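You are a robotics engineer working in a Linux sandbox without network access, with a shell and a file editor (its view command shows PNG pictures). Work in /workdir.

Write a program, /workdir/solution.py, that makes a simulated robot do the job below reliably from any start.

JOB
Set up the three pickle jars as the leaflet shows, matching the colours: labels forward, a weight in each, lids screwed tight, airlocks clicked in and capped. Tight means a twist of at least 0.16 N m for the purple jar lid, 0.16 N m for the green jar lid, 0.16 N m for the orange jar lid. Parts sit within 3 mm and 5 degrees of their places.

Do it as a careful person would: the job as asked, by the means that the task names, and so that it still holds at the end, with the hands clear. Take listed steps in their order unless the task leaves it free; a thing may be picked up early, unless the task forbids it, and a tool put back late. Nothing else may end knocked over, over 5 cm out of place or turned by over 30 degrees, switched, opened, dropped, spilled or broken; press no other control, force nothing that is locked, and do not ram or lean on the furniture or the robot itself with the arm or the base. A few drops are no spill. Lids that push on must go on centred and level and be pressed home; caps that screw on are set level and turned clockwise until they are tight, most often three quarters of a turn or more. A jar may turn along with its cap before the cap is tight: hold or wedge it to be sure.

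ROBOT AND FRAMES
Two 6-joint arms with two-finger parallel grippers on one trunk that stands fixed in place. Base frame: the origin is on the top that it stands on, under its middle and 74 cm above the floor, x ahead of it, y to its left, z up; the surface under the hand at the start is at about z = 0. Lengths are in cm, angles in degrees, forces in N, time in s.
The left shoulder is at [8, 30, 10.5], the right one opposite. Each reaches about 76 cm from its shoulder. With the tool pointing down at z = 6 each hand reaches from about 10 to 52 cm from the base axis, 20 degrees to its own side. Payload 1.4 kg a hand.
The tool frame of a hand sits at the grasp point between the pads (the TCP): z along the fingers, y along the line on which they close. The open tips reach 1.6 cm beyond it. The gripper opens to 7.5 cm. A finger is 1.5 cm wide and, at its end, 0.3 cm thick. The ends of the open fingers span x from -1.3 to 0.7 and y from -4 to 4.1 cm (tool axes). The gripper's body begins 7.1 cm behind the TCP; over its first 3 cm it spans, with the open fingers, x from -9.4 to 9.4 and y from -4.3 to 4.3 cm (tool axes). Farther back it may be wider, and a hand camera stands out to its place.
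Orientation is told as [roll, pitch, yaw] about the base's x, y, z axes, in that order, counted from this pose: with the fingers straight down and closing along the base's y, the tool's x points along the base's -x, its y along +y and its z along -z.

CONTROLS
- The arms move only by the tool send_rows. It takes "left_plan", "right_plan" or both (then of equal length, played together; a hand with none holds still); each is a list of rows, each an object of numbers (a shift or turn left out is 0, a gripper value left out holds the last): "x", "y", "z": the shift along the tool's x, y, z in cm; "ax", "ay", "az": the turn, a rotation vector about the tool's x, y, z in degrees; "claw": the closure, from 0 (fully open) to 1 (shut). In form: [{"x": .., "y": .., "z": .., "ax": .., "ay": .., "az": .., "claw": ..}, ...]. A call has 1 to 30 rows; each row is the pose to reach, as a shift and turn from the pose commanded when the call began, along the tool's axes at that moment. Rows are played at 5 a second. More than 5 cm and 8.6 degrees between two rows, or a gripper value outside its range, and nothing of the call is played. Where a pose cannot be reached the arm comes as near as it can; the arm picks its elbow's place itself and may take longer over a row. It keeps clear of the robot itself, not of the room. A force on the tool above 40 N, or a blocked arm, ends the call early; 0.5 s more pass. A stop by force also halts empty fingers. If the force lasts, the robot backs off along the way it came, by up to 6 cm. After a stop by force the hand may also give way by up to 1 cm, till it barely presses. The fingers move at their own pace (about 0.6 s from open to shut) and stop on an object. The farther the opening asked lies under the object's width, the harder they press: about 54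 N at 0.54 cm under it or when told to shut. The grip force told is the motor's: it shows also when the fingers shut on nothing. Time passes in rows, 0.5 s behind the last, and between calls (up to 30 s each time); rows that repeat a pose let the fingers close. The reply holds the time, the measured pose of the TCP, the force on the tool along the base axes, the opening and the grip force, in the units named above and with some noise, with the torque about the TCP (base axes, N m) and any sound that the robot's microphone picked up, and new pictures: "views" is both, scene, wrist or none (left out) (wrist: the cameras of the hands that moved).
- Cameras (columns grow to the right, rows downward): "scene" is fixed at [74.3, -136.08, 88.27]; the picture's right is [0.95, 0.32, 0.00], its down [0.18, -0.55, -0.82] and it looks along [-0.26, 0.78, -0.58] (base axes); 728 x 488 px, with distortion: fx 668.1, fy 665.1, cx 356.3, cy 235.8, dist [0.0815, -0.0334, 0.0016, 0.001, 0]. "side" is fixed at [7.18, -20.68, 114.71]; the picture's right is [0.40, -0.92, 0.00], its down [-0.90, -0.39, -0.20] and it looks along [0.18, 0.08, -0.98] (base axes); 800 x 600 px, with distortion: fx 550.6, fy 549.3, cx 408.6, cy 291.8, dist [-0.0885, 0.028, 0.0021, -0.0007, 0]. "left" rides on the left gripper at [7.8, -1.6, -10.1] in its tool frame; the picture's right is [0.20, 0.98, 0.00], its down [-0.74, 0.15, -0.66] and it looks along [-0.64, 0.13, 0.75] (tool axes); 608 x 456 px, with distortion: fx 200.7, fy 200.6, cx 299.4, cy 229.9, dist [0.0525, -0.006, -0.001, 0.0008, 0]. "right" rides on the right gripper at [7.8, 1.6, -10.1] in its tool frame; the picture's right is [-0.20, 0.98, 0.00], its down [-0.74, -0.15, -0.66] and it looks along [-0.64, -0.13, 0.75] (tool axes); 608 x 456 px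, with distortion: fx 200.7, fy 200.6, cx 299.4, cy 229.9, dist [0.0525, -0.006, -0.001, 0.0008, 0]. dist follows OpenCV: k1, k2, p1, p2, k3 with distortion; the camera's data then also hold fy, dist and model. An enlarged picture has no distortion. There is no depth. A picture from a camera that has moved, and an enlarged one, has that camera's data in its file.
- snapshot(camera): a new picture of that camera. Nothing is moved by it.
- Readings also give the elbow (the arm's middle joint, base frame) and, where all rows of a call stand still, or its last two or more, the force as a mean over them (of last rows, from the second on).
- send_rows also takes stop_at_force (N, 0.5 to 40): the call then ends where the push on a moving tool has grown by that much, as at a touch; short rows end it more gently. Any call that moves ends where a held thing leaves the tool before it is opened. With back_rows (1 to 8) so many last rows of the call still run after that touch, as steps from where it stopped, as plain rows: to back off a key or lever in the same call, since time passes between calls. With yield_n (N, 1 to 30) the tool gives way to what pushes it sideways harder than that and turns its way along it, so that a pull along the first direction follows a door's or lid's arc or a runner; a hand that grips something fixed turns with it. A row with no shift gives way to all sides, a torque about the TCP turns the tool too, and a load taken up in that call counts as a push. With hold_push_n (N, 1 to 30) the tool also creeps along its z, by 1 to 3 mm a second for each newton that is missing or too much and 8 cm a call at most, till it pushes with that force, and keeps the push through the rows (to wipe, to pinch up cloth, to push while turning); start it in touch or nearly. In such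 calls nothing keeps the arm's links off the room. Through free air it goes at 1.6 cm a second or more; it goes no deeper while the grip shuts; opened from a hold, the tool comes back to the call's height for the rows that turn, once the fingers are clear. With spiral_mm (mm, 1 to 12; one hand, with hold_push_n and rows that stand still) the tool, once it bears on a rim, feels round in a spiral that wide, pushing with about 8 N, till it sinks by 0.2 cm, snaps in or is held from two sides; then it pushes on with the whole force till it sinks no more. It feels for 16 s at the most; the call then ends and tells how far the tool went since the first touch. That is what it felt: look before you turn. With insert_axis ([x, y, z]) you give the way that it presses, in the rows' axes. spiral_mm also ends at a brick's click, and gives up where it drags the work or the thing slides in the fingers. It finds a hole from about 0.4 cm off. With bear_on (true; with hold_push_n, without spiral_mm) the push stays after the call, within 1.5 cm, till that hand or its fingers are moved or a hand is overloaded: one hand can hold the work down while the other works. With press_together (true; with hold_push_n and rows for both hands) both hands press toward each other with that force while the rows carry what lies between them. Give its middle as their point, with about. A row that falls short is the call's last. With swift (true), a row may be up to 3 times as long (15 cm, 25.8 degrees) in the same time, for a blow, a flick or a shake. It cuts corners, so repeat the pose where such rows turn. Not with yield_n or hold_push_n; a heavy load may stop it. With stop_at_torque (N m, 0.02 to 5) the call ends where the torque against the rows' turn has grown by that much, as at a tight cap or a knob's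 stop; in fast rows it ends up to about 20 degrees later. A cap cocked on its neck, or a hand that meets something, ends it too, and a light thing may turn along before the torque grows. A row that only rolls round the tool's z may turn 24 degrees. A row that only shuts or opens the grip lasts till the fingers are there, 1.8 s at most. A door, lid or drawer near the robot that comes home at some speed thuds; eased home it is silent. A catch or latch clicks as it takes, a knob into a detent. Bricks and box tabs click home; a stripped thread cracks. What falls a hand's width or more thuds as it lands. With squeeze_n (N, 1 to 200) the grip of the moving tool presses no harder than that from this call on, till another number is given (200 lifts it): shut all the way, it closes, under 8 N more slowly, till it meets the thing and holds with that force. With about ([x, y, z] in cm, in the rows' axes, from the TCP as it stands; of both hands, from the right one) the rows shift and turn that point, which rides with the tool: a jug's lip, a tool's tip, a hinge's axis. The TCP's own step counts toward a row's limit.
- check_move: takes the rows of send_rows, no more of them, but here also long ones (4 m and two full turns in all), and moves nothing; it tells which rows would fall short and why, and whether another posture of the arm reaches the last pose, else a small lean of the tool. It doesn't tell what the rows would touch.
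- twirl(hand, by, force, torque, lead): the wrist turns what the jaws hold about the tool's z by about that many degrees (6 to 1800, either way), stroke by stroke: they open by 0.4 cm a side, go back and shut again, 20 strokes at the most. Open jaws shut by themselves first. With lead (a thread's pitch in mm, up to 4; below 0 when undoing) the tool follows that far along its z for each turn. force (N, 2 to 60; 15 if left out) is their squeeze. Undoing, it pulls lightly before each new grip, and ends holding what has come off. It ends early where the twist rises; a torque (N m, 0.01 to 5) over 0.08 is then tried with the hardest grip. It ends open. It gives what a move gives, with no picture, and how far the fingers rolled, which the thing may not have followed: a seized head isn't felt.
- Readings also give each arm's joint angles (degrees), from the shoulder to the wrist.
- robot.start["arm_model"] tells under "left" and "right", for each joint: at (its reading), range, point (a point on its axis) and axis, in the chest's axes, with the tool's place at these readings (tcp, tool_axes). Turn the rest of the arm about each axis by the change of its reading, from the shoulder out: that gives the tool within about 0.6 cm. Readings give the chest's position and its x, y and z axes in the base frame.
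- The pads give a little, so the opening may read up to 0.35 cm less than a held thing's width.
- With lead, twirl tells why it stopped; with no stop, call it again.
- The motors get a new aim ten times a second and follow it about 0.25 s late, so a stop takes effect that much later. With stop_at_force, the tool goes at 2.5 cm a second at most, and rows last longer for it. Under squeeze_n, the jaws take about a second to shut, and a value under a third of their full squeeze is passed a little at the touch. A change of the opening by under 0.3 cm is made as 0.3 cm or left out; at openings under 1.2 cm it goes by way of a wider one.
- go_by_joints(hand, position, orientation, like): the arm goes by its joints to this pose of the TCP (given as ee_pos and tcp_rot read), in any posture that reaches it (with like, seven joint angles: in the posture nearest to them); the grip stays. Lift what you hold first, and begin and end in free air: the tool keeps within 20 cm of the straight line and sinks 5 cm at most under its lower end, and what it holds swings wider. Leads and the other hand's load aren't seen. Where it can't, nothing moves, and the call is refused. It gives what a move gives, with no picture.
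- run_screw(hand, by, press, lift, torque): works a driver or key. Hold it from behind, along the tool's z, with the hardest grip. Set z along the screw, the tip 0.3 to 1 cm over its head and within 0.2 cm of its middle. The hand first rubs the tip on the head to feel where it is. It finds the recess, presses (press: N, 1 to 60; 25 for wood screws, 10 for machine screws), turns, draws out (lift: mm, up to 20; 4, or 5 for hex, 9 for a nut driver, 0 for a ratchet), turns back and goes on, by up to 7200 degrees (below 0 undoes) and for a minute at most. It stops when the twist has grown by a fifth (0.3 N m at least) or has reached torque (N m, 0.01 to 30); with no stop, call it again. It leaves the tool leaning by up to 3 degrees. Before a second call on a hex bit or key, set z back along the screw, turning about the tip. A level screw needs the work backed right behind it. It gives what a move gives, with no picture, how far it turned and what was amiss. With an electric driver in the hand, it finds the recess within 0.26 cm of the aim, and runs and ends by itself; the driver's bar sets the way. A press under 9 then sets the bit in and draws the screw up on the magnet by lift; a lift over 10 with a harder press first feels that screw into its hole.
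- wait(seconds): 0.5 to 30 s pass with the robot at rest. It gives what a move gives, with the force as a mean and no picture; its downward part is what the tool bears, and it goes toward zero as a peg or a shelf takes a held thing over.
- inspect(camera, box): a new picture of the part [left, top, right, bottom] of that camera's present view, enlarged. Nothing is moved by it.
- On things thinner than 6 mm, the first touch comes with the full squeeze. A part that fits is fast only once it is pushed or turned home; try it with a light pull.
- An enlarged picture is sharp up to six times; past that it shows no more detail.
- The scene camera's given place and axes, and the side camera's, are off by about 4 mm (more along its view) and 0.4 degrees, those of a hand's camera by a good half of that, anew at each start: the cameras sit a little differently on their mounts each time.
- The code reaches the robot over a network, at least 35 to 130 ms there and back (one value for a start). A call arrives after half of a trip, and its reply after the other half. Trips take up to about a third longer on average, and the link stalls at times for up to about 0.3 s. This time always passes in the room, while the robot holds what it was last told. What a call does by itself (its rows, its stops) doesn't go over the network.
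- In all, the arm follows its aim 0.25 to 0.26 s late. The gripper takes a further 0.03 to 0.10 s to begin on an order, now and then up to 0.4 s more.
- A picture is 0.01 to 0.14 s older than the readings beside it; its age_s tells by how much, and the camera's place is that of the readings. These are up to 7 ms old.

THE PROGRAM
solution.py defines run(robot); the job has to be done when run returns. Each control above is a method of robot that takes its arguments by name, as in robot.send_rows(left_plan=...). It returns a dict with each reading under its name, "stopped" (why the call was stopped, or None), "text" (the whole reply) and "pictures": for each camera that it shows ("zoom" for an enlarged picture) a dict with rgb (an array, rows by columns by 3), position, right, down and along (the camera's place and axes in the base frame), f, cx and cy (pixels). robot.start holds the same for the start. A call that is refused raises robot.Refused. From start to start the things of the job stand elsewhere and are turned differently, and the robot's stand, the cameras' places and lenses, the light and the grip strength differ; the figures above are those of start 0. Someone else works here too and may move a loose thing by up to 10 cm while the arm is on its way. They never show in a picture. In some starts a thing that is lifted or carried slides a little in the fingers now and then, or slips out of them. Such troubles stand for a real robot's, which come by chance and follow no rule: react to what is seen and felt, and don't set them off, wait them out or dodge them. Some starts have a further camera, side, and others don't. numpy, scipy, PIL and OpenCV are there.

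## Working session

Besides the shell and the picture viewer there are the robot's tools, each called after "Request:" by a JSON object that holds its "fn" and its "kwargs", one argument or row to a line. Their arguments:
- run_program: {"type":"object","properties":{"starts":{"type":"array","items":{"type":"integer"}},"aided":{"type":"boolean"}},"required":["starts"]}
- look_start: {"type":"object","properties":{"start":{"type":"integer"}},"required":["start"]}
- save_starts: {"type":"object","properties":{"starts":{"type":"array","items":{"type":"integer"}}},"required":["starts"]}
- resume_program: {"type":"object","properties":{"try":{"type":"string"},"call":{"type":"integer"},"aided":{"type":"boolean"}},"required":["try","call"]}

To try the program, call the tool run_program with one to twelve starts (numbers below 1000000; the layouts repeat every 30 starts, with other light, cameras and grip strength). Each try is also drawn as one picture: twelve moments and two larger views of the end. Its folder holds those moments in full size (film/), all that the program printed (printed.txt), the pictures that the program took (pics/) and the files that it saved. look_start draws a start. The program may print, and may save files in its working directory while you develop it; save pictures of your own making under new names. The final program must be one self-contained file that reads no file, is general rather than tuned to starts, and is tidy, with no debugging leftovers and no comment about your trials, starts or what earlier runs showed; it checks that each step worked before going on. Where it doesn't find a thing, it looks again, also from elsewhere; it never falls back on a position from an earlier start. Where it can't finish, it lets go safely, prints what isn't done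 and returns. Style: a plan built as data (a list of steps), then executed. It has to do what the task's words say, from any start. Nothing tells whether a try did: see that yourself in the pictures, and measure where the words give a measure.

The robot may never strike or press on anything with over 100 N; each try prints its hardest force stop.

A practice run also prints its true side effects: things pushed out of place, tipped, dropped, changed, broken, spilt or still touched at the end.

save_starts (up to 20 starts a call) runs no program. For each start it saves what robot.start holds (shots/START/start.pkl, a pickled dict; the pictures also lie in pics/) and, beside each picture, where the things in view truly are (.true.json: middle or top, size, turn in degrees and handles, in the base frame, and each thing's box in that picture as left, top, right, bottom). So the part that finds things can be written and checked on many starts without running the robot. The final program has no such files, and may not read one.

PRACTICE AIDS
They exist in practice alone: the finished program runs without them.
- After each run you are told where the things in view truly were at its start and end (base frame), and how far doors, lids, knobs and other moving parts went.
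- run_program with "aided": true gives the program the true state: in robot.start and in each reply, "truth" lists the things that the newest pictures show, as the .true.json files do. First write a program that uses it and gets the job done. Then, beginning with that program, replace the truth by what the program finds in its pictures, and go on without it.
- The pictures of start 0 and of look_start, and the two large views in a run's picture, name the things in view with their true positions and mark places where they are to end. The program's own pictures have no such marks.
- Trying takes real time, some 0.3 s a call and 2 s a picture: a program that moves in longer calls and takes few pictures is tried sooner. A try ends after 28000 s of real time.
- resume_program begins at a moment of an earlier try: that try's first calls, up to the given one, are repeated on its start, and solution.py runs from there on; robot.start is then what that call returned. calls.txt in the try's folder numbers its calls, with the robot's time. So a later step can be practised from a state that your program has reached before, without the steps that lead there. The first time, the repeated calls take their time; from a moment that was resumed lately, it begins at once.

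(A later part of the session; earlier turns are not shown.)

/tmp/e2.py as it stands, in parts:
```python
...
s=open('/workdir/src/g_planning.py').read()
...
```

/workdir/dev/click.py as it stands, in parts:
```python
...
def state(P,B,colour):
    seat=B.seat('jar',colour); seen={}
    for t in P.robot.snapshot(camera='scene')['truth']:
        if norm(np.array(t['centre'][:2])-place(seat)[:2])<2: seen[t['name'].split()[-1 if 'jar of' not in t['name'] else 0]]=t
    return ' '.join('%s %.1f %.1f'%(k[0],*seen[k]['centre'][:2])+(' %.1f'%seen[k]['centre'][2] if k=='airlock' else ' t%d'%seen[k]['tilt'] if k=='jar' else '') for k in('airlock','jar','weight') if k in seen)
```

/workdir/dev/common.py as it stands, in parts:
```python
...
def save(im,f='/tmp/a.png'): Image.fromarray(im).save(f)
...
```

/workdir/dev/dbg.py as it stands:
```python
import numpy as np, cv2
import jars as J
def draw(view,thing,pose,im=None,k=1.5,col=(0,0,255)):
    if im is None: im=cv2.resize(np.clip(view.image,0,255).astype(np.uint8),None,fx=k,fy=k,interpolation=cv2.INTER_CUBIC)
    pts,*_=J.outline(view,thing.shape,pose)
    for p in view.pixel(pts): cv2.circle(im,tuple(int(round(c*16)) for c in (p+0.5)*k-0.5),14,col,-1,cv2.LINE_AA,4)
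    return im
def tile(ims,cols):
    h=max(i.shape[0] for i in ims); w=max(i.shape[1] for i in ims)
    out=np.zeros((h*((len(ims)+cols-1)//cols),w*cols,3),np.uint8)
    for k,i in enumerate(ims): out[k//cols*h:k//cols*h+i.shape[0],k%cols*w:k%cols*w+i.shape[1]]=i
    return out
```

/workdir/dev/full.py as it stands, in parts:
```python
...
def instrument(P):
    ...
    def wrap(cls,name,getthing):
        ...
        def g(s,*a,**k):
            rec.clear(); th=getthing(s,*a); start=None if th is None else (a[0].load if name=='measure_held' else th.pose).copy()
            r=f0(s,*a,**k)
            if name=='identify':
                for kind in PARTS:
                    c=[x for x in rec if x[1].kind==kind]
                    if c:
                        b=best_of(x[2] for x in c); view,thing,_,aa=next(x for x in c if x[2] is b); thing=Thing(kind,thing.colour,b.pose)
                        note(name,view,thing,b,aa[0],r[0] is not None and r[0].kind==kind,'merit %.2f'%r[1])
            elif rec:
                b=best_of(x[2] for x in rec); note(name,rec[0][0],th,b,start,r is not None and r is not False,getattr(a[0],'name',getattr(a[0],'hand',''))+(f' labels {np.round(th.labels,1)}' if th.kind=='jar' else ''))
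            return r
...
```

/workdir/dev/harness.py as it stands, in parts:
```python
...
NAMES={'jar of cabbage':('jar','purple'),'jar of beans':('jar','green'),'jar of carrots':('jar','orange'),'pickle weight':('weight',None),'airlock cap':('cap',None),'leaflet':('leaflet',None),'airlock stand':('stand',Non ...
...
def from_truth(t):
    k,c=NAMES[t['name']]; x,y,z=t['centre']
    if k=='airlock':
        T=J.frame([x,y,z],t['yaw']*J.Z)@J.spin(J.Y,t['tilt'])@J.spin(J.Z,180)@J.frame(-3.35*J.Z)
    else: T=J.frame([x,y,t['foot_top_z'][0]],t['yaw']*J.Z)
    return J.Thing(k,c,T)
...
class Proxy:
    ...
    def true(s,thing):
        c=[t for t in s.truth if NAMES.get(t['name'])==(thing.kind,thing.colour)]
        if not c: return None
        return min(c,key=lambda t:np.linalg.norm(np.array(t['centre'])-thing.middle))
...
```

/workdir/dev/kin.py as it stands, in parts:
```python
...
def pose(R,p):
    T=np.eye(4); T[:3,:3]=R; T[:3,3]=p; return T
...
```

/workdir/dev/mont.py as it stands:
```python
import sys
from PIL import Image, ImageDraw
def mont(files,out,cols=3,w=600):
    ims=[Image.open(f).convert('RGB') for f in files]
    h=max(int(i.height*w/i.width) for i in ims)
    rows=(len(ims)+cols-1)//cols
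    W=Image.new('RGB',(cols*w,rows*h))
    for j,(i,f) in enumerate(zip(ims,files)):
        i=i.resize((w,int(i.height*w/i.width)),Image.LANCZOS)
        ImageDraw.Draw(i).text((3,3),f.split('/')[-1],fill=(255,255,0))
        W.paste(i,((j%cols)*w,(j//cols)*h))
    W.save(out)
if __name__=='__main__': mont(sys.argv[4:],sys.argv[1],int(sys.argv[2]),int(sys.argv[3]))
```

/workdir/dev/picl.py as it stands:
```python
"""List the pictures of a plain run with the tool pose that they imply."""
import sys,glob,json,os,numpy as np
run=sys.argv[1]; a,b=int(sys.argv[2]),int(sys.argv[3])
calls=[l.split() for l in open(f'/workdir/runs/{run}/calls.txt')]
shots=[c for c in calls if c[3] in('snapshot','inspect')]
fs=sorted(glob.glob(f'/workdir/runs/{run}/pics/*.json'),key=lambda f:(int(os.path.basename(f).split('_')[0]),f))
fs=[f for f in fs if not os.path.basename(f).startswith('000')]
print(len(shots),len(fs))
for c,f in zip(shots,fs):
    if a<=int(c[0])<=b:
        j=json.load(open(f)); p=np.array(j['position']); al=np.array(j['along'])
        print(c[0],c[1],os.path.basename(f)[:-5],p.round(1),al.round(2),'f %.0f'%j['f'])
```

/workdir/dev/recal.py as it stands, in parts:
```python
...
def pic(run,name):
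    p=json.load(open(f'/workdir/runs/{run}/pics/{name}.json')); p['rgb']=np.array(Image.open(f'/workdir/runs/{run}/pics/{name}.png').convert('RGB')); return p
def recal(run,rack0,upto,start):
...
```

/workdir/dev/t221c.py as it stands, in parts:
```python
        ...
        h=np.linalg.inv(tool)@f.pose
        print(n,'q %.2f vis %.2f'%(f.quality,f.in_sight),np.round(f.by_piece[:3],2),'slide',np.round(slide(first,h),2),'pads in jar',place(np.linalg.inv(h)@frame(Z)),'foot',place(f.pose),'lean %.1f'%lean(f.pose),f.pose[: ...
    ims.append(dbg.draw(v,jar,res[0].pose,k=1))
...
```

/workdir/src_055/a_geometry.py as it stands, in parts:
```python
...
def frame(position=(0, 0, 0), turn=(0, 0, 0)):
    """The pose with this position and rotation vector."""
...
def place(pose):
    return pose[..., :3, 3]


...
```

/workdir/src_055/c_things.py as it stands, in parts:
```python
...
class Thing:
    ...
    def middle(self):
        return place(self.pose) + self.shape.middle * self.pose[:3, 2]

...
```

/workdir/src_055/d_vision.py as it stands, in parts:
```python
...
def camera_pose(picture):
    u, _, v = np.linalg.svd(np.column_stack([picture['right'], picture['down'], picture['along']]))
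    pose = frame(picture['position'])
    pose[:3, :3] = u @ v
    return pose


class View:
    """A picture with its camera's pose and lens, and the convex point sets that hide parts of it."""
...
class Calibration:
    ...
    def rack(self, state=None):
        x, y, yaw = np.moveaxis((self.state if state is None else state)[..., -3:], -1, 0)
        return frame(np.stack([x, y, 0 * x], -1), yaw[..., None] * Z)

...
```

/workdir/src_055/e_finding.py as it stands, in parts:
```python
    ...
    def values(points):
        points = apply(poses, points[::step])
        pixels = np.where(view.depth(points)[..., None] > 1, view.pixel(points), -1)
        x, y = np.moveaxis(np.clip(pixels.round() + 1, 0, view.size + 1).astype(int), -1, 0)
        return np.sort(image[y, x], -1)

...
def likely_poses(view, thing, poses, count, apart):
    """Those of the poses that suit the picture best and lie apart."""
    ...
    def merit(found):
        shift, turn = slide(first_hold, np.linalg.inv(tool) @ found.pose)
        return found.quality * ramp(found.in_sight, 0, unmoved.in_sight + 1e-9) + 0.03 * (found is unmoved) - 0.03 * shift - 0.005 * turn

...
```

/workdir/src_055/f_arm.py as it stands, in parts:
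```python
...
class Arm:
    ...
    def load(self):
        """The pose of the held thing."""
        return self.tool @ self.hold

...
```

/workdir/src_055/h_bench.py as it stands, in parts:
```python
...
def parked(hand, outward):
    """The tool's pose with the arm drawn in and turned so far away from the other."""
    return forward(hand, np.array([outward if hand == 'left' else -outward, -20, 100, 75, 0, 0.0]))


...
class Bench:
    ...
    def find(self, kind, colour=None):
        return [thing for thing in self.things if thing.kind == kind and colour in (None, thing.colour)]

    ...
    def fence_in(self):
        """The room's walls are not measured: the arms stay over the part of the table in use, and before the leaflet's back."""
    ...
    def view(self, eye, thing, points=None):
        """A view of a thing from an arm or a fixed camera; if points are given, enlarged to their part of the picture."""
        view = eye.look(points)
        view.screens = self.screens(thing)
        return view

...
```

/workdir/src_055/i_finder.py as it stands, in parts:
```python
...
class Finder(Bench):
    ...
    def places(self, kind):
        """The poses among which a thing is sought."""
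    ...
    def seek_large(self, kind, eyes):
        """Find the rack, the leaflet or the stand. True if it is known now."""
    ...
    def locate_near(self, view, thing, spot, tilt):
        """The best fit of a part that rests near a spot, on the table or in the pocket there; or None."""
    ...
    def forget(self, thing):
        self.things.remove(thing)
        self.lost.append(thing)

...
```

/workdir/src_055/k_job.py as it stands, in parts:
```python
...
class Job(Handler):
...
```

View /workdir/runs/055_start222/film.png

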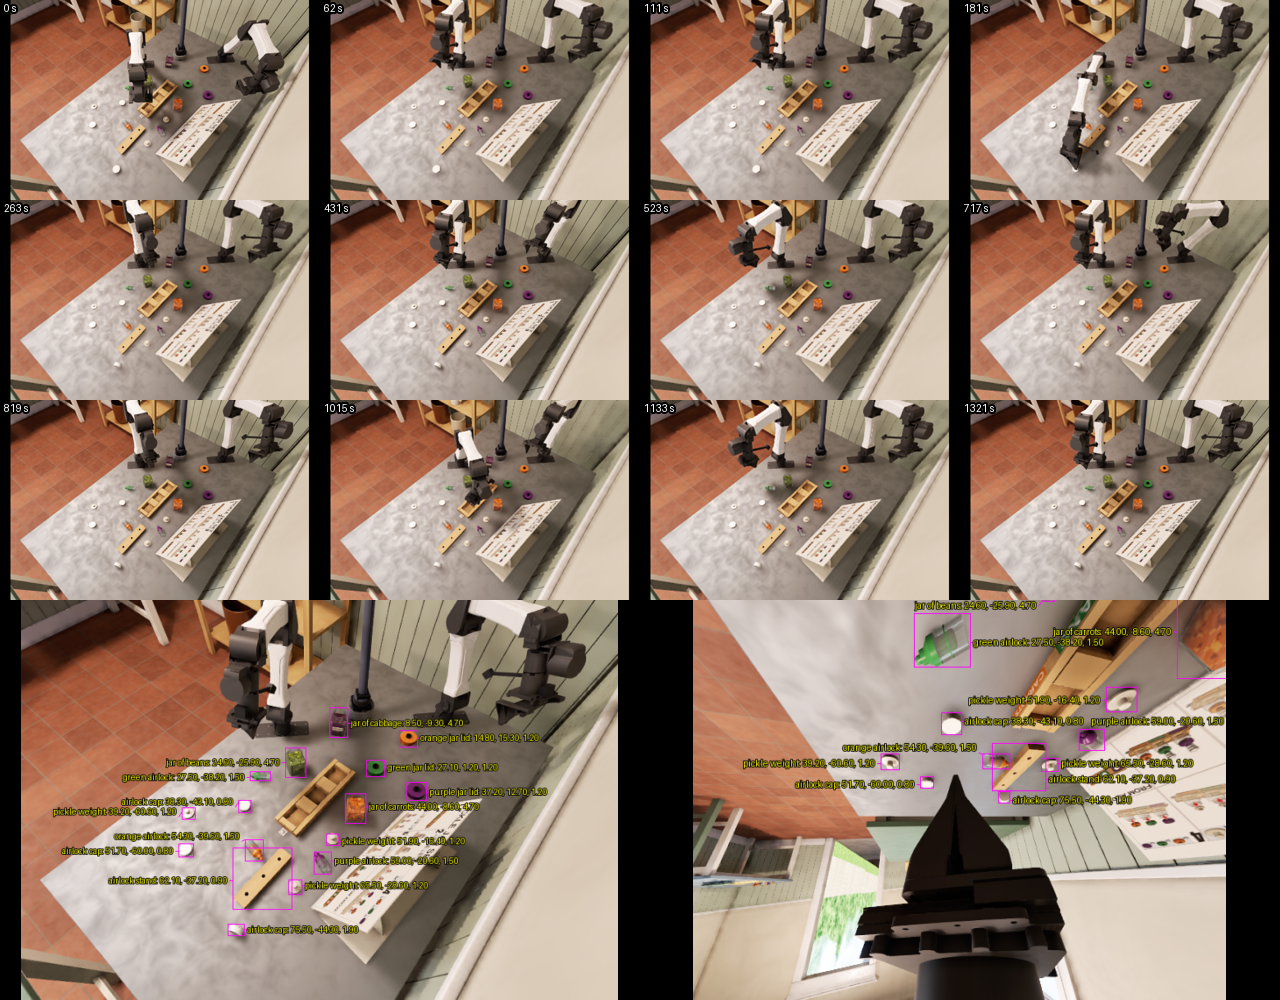

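```bash
cd /workdir/runs/055_start222/pics && python ../../../dev/mont.py /tmp/m1.png 3 520 132_zoom.png 139_zoom.png 144_zoom.png 151_zoom.png 156_zoom.png 165_zoom.png 199_zoom.png 173_zoom.png 185_zoom.png 2>&1; sed -n 111,147p ../calls.txt | tr '\n' ';'
```

```text
111 136.9 s snapshot;112 140.3 s send_rows;113 145.9 s send_rows;114 146.0 s inspect;115 148.2 s send_rows;116 150.0 s send_rows;117 153.4 s send_rows;118 155.0 s send_rows;119 156.2 s send_rows;120 156.2 s inspect;121 156.5 s snapshot;122 157.4 s snapshot;123 159.4 s send_rows;124 160.1 s send_rows;125 160.2 s inspect;126 162.4 s send_rows;127 164.2 s send_rows;128 167.6 s send_rows;129 169.0 s send_rows;130 170.1 s send_rows;131 170.2 s inspect;132 170.5 s snapshot;133 171.4 s snapshot;134 174.5 s send_rows;135 175.2 s send_rows;136 175.3 s inspect;137 177.2 s send_rows;138 178.2 s send_rows;139 179.0 s send_rows;140 180.8 s send_rows;141 184.1 s send_rows;142 185.5 s send_rows;143 186.3 s send_rows;144 186.3 s inspect;145 186.8 s inspect;146 187.2 s inspect;147 188.4 s wait;
```

View /tmp/m1.png

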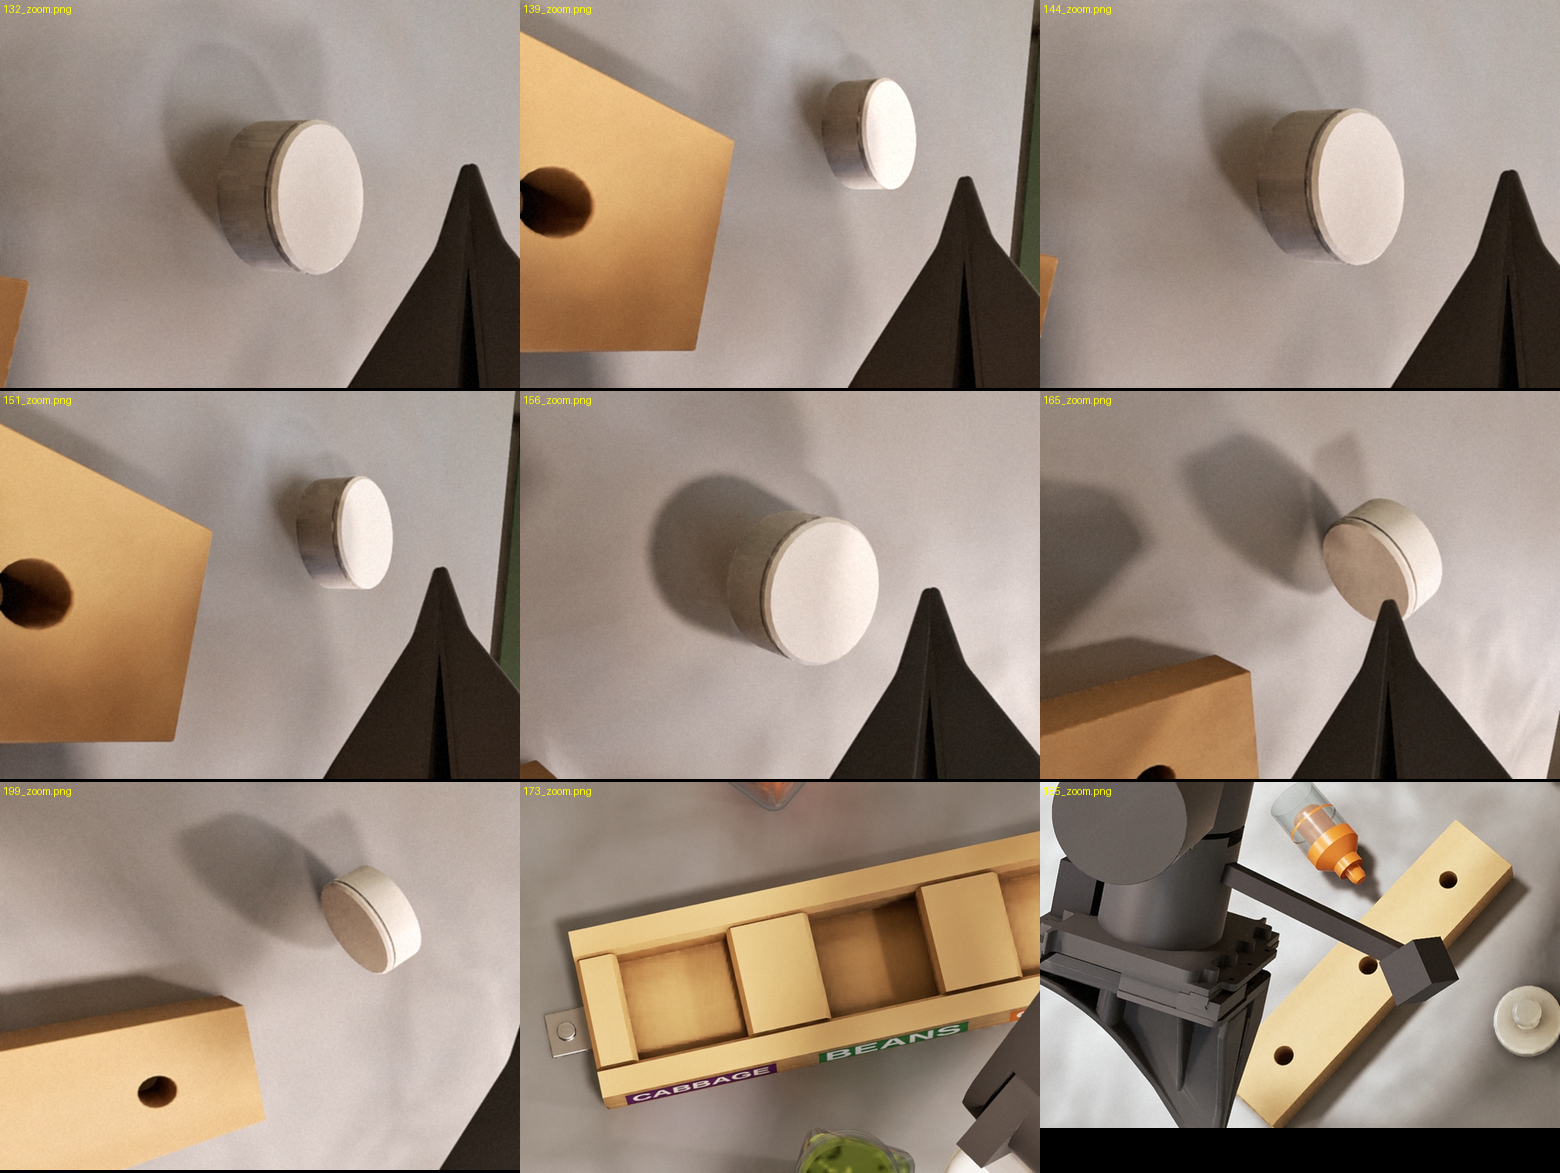

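```bash
cd /workdir/dev && cat > off.py <<'E'
"""Offline job on a plain run's pictures."""
from recal import *
import dbg
class Still:
    Refused=Exception
    def __init__(s,start): s.start=start
def truth_things(n):
    seen={}
    for f in glob.glob(f'/workdir/shots/{n}/pics/*.true.json'):
        for t in json.load(open(f))['things']: seen[(t['name'],tuple(np.round(t.get('centre',(0,)),0)))]=t
    return list(seen.values())
def setup(run,n,upto=9999):
    start=pickle.load(open(f'/workdir/shots/{n}/start.pkl','rb'))
    job=Job(Still(start)); T=truth_things(n)
    job.things=[from_truth(t) for t in T if t['name'] in NAMES]
    f=f'/tmp/cal{n}.pkl'
    if not os.path.exists(f):
        job.things=[]; job.cameras=job.cameras
        for c in job.cameras: c.look=lambda points=None,c=c: View(c.picture,c.pose,c.balance)
        assert job.seek_large('rack',job.cameras)
        pickle.dump(recal(run,job.calibration.state[-3:],upto,start),open(f,'wb'))
        job.things=[from_truth(t) for t in T if t['name'] in NAMES]
    C,bal=pickle.load(open(f,'rb')); job.calibration.state=C.state; job.calibration.covariance=C.covariance
    job.things.append(Thing('rack',None,C.rack())); job.homes=[Thing('stand',None,t.pose) for t in job.find('stand')]
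    for a in job.arms.values(): a.calibrated=True
    return job
def eye_at(job,run,name,hand):
    """An eye that gives this recorded picture."""
    p=pic(run,name)
    if hand in job.arms:
        a=job.arms[hand]; a.reading=camera_pose(p)@np.linalg.inv(job.calibration.mounts[hand])
        a.look=lambda points=None: View(p,a.camera,a.balance); return a
    c=next(c for c in job.cameras if c.name==hand); c.look=lambda points=None: View(p,c.pose,c.balance); return c
E
cat > t222.py <<'E'
from off import *
run='055_start222'; job=setup(run,222,130); job.fence_in(); job.bounds=job.walls
cap=max(job.find('cap'),key=lambda t:t.middle[0]); job.forget(cap); spot=np.array([75.5,-44.3,0]); ims=[]
for n,h in (('199_zoom','right'),('198_zoom','right'),('165_zoom','right'),('203_side','side'),('216_scene','scene'),('197_right','right')):
    eye=eye_at(job,run,n,h)
    if h!='right': job.arms['right'].reading=parked('right',20)
    job.arms['right'].opening=0
    v=job.view(eye,cap)
    if 'zoom' not in n:
        sought=Thing('cap',None,np.eye(4)); print('likely',[place(p)[:2] for p in likely_poses(v,sought,job.places('cap'),8,5)])
    for kind,tilt in (('cap',0),('cap',90),('cap',180),('weight',0),('weight',127)):
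        th=Thing(kind,None,frame(spot)); f=job.locate_near(v,th,spot,tilt)
        if f:
            th.pose=f.pose; print(n,kind,tilt,'q %.2f vis %.2f'%(f.quality,f.in_sight),np.round(f.by_piece,2),'merit %.2f'%job.merit(th,f),th.middle,f.pose[:3,2])
            if (kind,tilt)==('cap',90) and 'zoom' in n: ims.append(dbg.draw(v,th,f.pose,k=1))
        else: print(n,kind,tilt,None)
Image.fromarray(dbg.tile(ims,3)).save('/tmp/m1.png')
E
OMP_NUM_THREADS=1 python t222.py 2>&1 | tail -50
```

```text
008_right True; 010_right True; 012_right True; 015_right True; 017_right True; 020_right True; 023_right True; 026_right True; 032_right True; 118_right True; 120_right True; 125_right True; 126_right True; [ -0.    -0.    -0.    -0.    -0.    -0.    -0.    -0.    -0.    -0.    -0.    -0.    -0.    -0.    -0.    -0.    -0.    -0.     0.07  -0.18   0.26   1.45  -1.38   3.3   -0.     0.33   0.54   0.15   0.2   -0.25   0.01
  -0.18   0.04   0.18  -0.15   0.04  36.84 -20.03 135.44]
Traceback (most recent call last):
  File "/workdir/dev/t222.py", line 2, in <module>
    run='055_start222'; job=setup(run,222,130); job.fence_in(); job.bounds=job.walls
                                                ~~~~~~~~~~~~^^
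  File "/workdir/dev/jars.py", line 1487, in fence_in
    rack, (leaflet,) = self.calibration.rack(), self.find('leaflet')
          ^^^^^^^^^^
ValueError: not enough values to unpack (expected 1, got 0)
```

View /workdir/runs/055_start219/film.png

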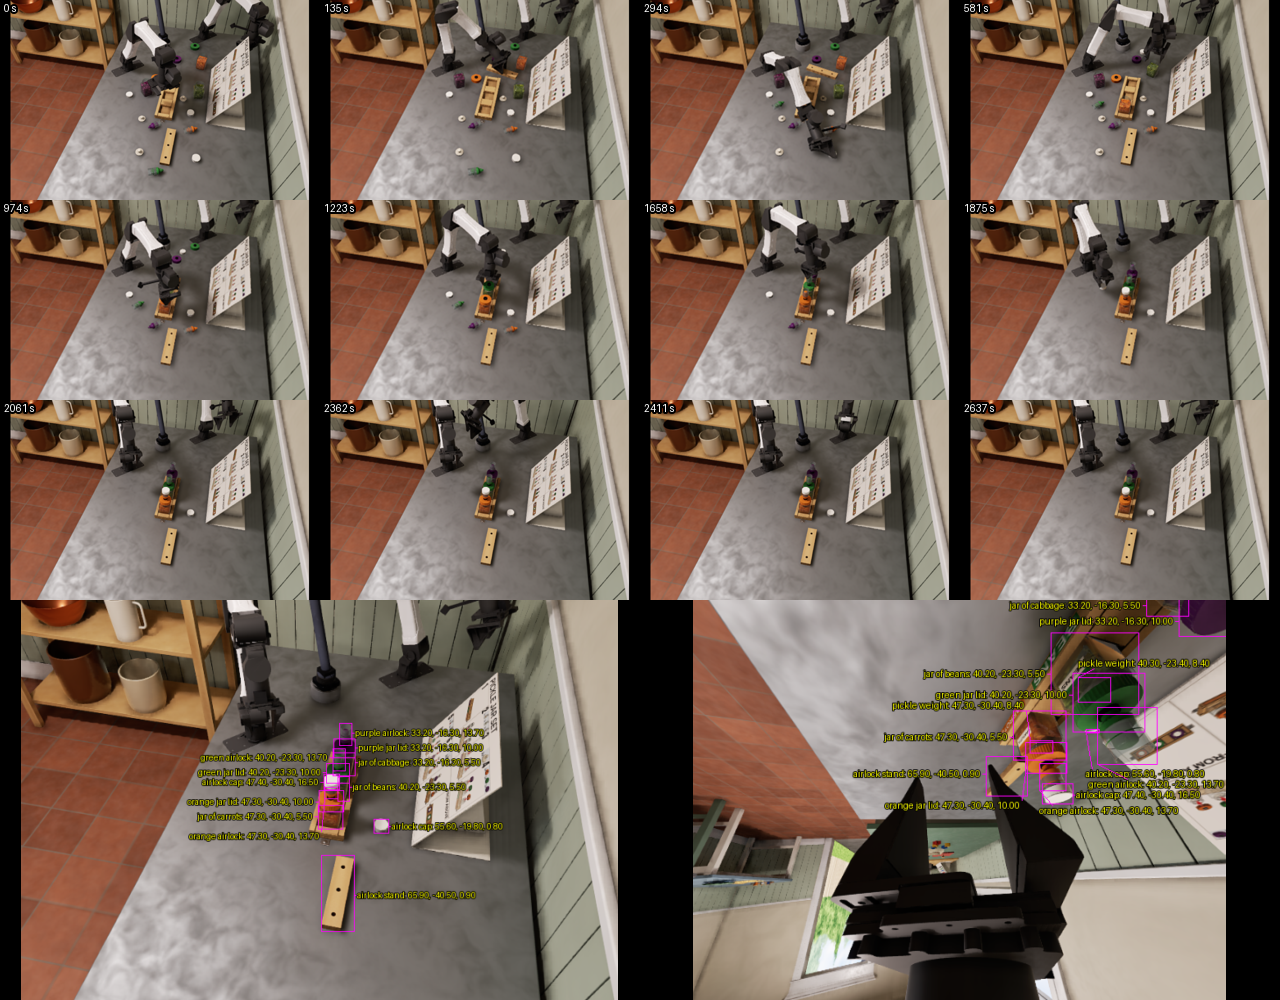

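```bash
cd /workdir && sed -i 's/^    job.things.append(Thing(.rack.,None,C.rack()));/    job.things.append(Thing("rack",None,C.rack()))\n    for c in job.cameras: c.look=lambda points=None,c=c: View(c.picture,c.pose,c.balance)\n    job.seek_large("leaflet",job.cameras)\n   /' dev/off.py && cd dev && OMP_NUM_THREADS=1 python t222.py 2>&1 | tail -50; cd ..; awk '$2>1760 && $2<1990' runs/055_start219/calls.txt | sed -n '1p;$p'
```

```text
199_zoom cap 0 q 0.11 vis 1.00 [0.12 0.1  0.  ] merit -0.38 [ 72.51 -44.04   0.78] [0. 0. 1.]
199_zoom cap 90 q 0.28 vis 1.00 [0.39 0.   0.12] merit -0.38 [ 74.13 -42.77   1.99] [-0.11 -0.99 -0.06]
199_zoom cap 180 q 0.08 vis 1.00 [0.13 0.   0.  ] merit -0.54 [ 72.57 -43.43   0.65] [-0.02 -0.01 -1.  ]
199_zoom weight 0 q 0.11 vis 1.00 [0.15 0.  ] merit -0.37 [ 72.82 -43.39   1.01] [0. 0. 1.]
199_zoom weight 127 q 0.37 vis 1.00 [0.43 0.23] merit -0.22 [ 76.74 -44.28   1.1 ] [-0.7   0.31 -0.64]
198_zoom cap 0 q 0.19 vis 1.00 [0.23 0.15 0.  ] merit -0.31 [ 72.47 -44.02   1.02] [0. 0. 1.]
198_zoom cap 90 q 0.21 vis 1.00 [0.35 0.   0.  ] merit -0.48 [ 72.4  -41.82   2.45] [-0.24 -0.97 -0.  ]
198_zoom cap 180 q 0.13 vis 1.00 [0.21 0.   0.  ] merit -0.52 [ 72.43 -43.98   1.  ] [-0.01 -0.01 -1.  ]
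198_zoom weight 0 q 0.19 vis 1.00 [0.22 0.1 ] merit -0.28 [ 72.99 -43.04   0.88] [0. 0. 1.]
198_zoom weight 127 q 0.29 vis 1.00 [0.35 0.12] merit -0.32 [ 72.71 -41.79   1.59] [ 0.4   0.69 -0.6 ]
165_zoom cap 0 q 0.16 vis 0.65 [0.2  0.11 0.  ] merit -0.34 [ 72.3  -44.     1.13] [0. 0. 1.]
165_zoom cap 90 q 0.18 vis 0.86 [0.18 0.18 0.  ] merit -0.40 [ 71.99 -42.77   1.78] [0.33 0.94 0.04]
165_zoom cap 180 q 0.13 vis 0.69 [0.2 0.  0. ] merit -0.52 [ 72.3  -44.02   0.99] [-0.02 -0.01 -1.  ]
165_zoom weight 0 q 0.16 vis 0.49 [0.18 0.  ] merit -0.34 [ 71.26 -45.3    1.07] [0. 0. 1.]
165_zoom weight 127 q 0.18 vis 1.00 [0.25 0.02] merit -0.42 [ 72.43 -40.59   1.54] [ 0.4   0.68 -0.61]
likely [array([ 28., -11.]), array([ 5.6, 42.6]), array([ 24. , -16.6]), array([ 29.6, -15.8]), array([  0.8, -35.8]), array([ 38.4, -25.4]), array([-0.8, 37.8]), array([ 29.6, -25.4])]
203_side cap 0 q 0.80 vis 1.00 [0.76 0.85 0.  ] merit 0.28 [ 76.07 -44.6    0.79] [-0. -0.  1.]
203_side cap 90 q 0.64 vis 1.00 [0.75 0.   0.48] merit -0.02 [ 75.77 -44.63   1.88] [ 0.87 -0.49  0.  ]
203_side cap 180 q 0.45 vis 1.00 [0.76 0.   0.  ] merit -0.35 [ 75.99 -44.57   0.8 ] [ 0.  0. -1.]
203_side weight 0 q 0.68 vis 1.00 [0.76 0.48] merit 0.16 [ 76.63 -44.65   0.99] [ 0. -0.  1.]
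203_side weight 127 q 0.74 vis 1.00 [0.91 0.29] merit -0.01 [ 76.13 -44.59   1.37] [-0.57  0.55 -0.61]
likely [array([ 36., -15.]), array([ 40.8, -23.8]), array([  3.2, -16.6]), array([ 33.6, -23. ]), array([ 40., -31.]), array([48. , 36.2]), array([ 25.6, -16.6]), array([45.6, 10.6])]
216_scene cap 0 None
216_scene cap 90 q 0.74 vis 1.00 [0.9 0.  0.5] merit 0.04 [ 75.7  -44.68   1.88] [-0.87  0.49  0.03]
216_scene cap 180 None
216_scene weight 0 q 0.49 vis 1.00 [0.45 0.58] merit 0.11 [ 74.06 -44.7    1.  ] [-0.  0.  1.]
216_scene weight 127 q 0.66 vis 1.00 [0.67 0.62] merit 0.12 [ 75.81 -44.93   1.37] [ 0.57 -0.56 -0.61]
likely [array([ 68., -35.]), array([ 72. , -43.8])]
197_right cap 0 q 0.22 vis 1.00 [0.18 0.29 0.  ] merit -0.22 [ 72.58 -43.5    0.83] [-0.  0.  1.]
197_right cap 90 q 0.35 vis 1.00 [0.35 0.   0.  ] merit -0.40 [ 77.47 -45.12   1.87] [-0.86 -0.51 -0.01]
197_right cap 180 q 0.14 vis 1.00 [0.24 0.   0.  ] merit -0.51 [ 72.61 -43.22   0.77] [-0.01 -0.01 -1.  ]
197_right weight 0 q 0.21 vis 1.00 [0.27 0.06] merit -0.28 [ 72.88 -43.3    0.98] [0. 0. 1.]
197_right weight 127 q 0.59 vis 1.00 [0.68 0.35] merit -0.05 [ 76.26 -44.2    1.24] [-0.78  0.05 -0.62]
1066 1762.2 s send_rows
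1260 1989.9 s inspect
```

```bash
cd /workdir && python dev/picl.py 055_start219 1060 1240 | awk '{printf "%s %s %s %s %s %s; ", $1,$2,$3,$4,$5,$6}' | cut -c1-5000
```

```text
853 853    ; 1065 1754.2 1114_zoom [16.7 -8.6 16.7]; 1068 1763.1 1117_zoom [ 26.8 -31.6; 1070 1768.9 1120_zoom [ 17.1 -22.2; 1072 1772.6 1122_zoom [ 15.9 -13.; 1074 1779.2 1124_zoom [ 22.4 -29.5; 1075 1780.8 1125_side [ 79.3 -107.3; 1076 1781.0 1126_scene [117. -80.7 106.9]; 1079 1785.9 1129_zoom [ 17.2 -34.2; 1081 1787.2 1131_zoom [ 16.8 -34.; 1086 1794.7 1136_zoom [ 16.7 -34.2; 1088 1800.8 1138_zoom [ 35.2 -28.3; 1089 1801.2 1139_right [ 35.2 -28.3; 1090 1801.4 1140_zoom [ 35.2 -28.3; 1093 1804.6 1143_zoom [ 35.3 -28.2; 1094 1805.0 1144_right [ 35.3 -28.3; 1095 1805.2 1145_zoom [ 35.3 -28.3; 1097 1806.7 1147_zoom [ 35.5 -28.3; 1108 1820.4 1158_zoom [ 35.3 -28.3; 1109 1821.0 1159_side [ 79.3 -107.3; 1112 1828.6 1162_zoom [ 7.6 -1.1; 1115 1831.0 1165_zoom [ 7.8 -1.2; 1120 1838.8 1170_zoom [ 8. -1.4; 1123 1846.8 1173_zoom [ 29.2 -24.6; 1127 1850.8 1177_zoom [ 30.4 -24.5; 1129 1856.0 1179_zoom [ 17.7 -30.9; 1135 1863.9 1185_zoom [ 17.9 -30.8; 1136 1864.6 1186_side [ 79.3 -107.3; 1138 1866.3 1188_zoom [ 16.6 -28.9; 1139 1866.9 1189_zoom [ 16.6 -28.9; 1144 1874.9 1194_zoom [ 16.7 -29.; 1148 1880.6 1199_side [ 79.3 -107.3; 1149 1880.8 1200_zoom [ 79.3 -107.3; 1150 1883.0 1201_side [ 79.3 -107.3; 1153 1887.3 1204_zoom [ 16.7 -27.7; 1155 1888.3 1206_zoom [ 16.5 -27.3; 1160 1896.3 1211_zoom [ 16.5 -27.1; 1162 1901.1 1213_zoom [ 28.6 -24.7; 1163 1901.7 1214_right [ 28.6 -24.7; 1164 1901.9 1215_zoom [ 28.6 -24.8; 1167 1904.5 1218_zoom [ 28.7 -24.7; 1168 1905.1 1219_right [ 28.7 -24.7; 1169 1905.3 1220_zoom [ 28.7 -24.7; 1170 1905.9 1221_zoom [ 28.7 -24.7; 1177 1913.5 1228_zoom [ 28.7 -24.6; 1178 1914.1 1229_right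 [ 28.7 -24.6; 1179 1914.2 1230_zoom [ 28.7 -24.6; 1181 1915.8 1232_zoom [ 28.5 -24.6; 1182 1916.4 1233_right [ 28.5 -24.6; 1183 1916.6 1234_zoom [ 28.5 -24.6; 1185 1918.0 1236_zoom [ 28.4 -24.6; 1193 1926.1 1244_zoom [ 28.7 -24.6; 1194 1926.8 1245_right [ 28.7 -24.6; 1195 1927.0 1246_zoom [ 28.7 -24.6; 1198 1929.6 1249_zoom [ 28.5 -24.7; 1199 1930.2 1250_right [ 28.5 -24.7; 1200 1930.3 1251_zoom [ 28.5 -24.7; 1201 1930.9 1252_zoom [ 28.5 -24.7; 1210 1939.9 1261_zoom [ 28.8 -24.7; 1211 1940.3 1262_right [ 28.8 -24.7; 1212 1940.5 1263_zoom [ 28.8 -24.7; 1215 1944.6 1266_zoom [ 26.2 -25.1; 1216 1944.9 1267_right [ 26.2 -25.1; 1217 1945.1 1268_zoom [ 26.2 -25.1; 1218 1945.7 1269_zoom [ 26.2 -25.1; 1228 1956.6 1279_zoom [ 26.2 -25.2; 1229 1956.9 1280_zoom [ 26.2 -25.2; 1231 1958.5 1282_zoom [ 24.2 -25.; 1232 1958.8 1283_zoom [ 24.2 -25.; 1234 1961.1 1285_zoom [ 27.3 -32.5; 1235 1961.4 1286_zoom [ 27.3 -32.5; 1237 1965.7 1288_zoom [ 25.1 -16.7; 1238 1966.0 1289_zoom [ 25.1 -16.7; 
```

```bash
cd /workdir/runs/055_start219/pics && python ../../../dev/mont.py /tmp/m1.png 5 330 1165_zoom.png 1170_zoom.png 1173_zoom.png 1177_zoom.png 1179_zoom.png 1185_zoom.png 1189_zoom.png 1194_zoom.png 1200_zoom.png 1206_zoom.png 1211_zoom.png 1213_zoom.png 1221_zoom.png 1228_zoom.png 1244_zoom.png 1252_zoom.png 1261_zoom.png 1269_zoom.png 1279_zoom.png 1285_zoom.png  2>&1; python /workdir/dev/picl.py 055_start219 1228 1275 | awk '{printf "%s %s %s %s %s %s; ", $1,$2,$3,$4,$5,$6}'
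```

```text
853 853    ; 1228 1956.6 1279_zoom [ 26.2 -25.2; 1229 1956.9 1280_zoom [ 26.2 -25.2; 1231 1958.5 1282_zoom [ 24.2 -25.; 1232 1958.8 1283_zoom [ 24.2 -25.; 1234 1961.1 1285_zoom [ 27.3 -32.5; 1235 1961.4 1286_zoom [ 27.3 -32.5; 1237 1965.7 1288_zoom [ 25.1 -16.7; 1238 1966.0 1289_zoom [ 25.1 -16.7; 1241 1968.4 1292_side [ 79.3 -107.3; 1243 1975.1 1295_zoom [ 29.8 -26.2; 1246 1977.7 1298_side [ 79.3 -107.3; 1247 1978.0 1299_zoom [ 79.3 -107.3; 1248 1979.3 1300_zoom [ 79.3 -107.3; 1249 1979.7 1301_zoom [ 79.3 -107.3; 1250 1981.5 1302_zoom [ 79.3 -107.3; 1251 1982.0 1303_zoom [ 79.3 -107.3; 1252 1982.5 1304_zoom [ 79.3 -107.3; 1253 1983.4 1305_zoom [ 79.3 -107.3; 1254 1984.8 1306_zoom [ 79.3 -107.3; 1255 1985.3 1307_scene [117. -80.7 106.9]; 1256 1985.5 1308_zoom [117. -80.7 106.9]; 1257 1986.6 1309_zoom [117. -80.7 106.9]; 1258 1987.8 1310_zoom [117. -80.7 106.9]; 1259 1988.7 1311_zoom [117. -80.7 106.9]; 1260 1989.9 1312_zoom [117. -80.7 106.9]; 1261 1991.3 1313_zoom [117. -80.7 106.9]; 1262 1992.5 1314_zoom [117. -80.7 106.9]; 1263 1993.0 1315_zoom [117. -80.7 106.9]; 1264 1994.3 1316_right [ 29.8 -26.2; 1265 1994.5 1317_zoom [ 29.8 -26.2; 1266 1995.3 1318_zoom [ 29.8 -26.2; 1267 1996.1 1319_zoom [ 29.8 -26.2; 1269 1998.7 1321_side [ 79.3 -107.3; 1270 1999.0 1322_zoom [ 79.3 -107.3; 1271 2000.2 1323_zoom [ 79.3 -107.3; 1272 2002.0 1324_zoom [ 79.3 -107.3; 1273 2002.5 1325_zoom [ 79.3 -107.3; 1274 2002.9 1326_zoom [ 79.3 -107.3; 1275 2004.4 1327_zoom [ 79.3 -107.3; 
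```

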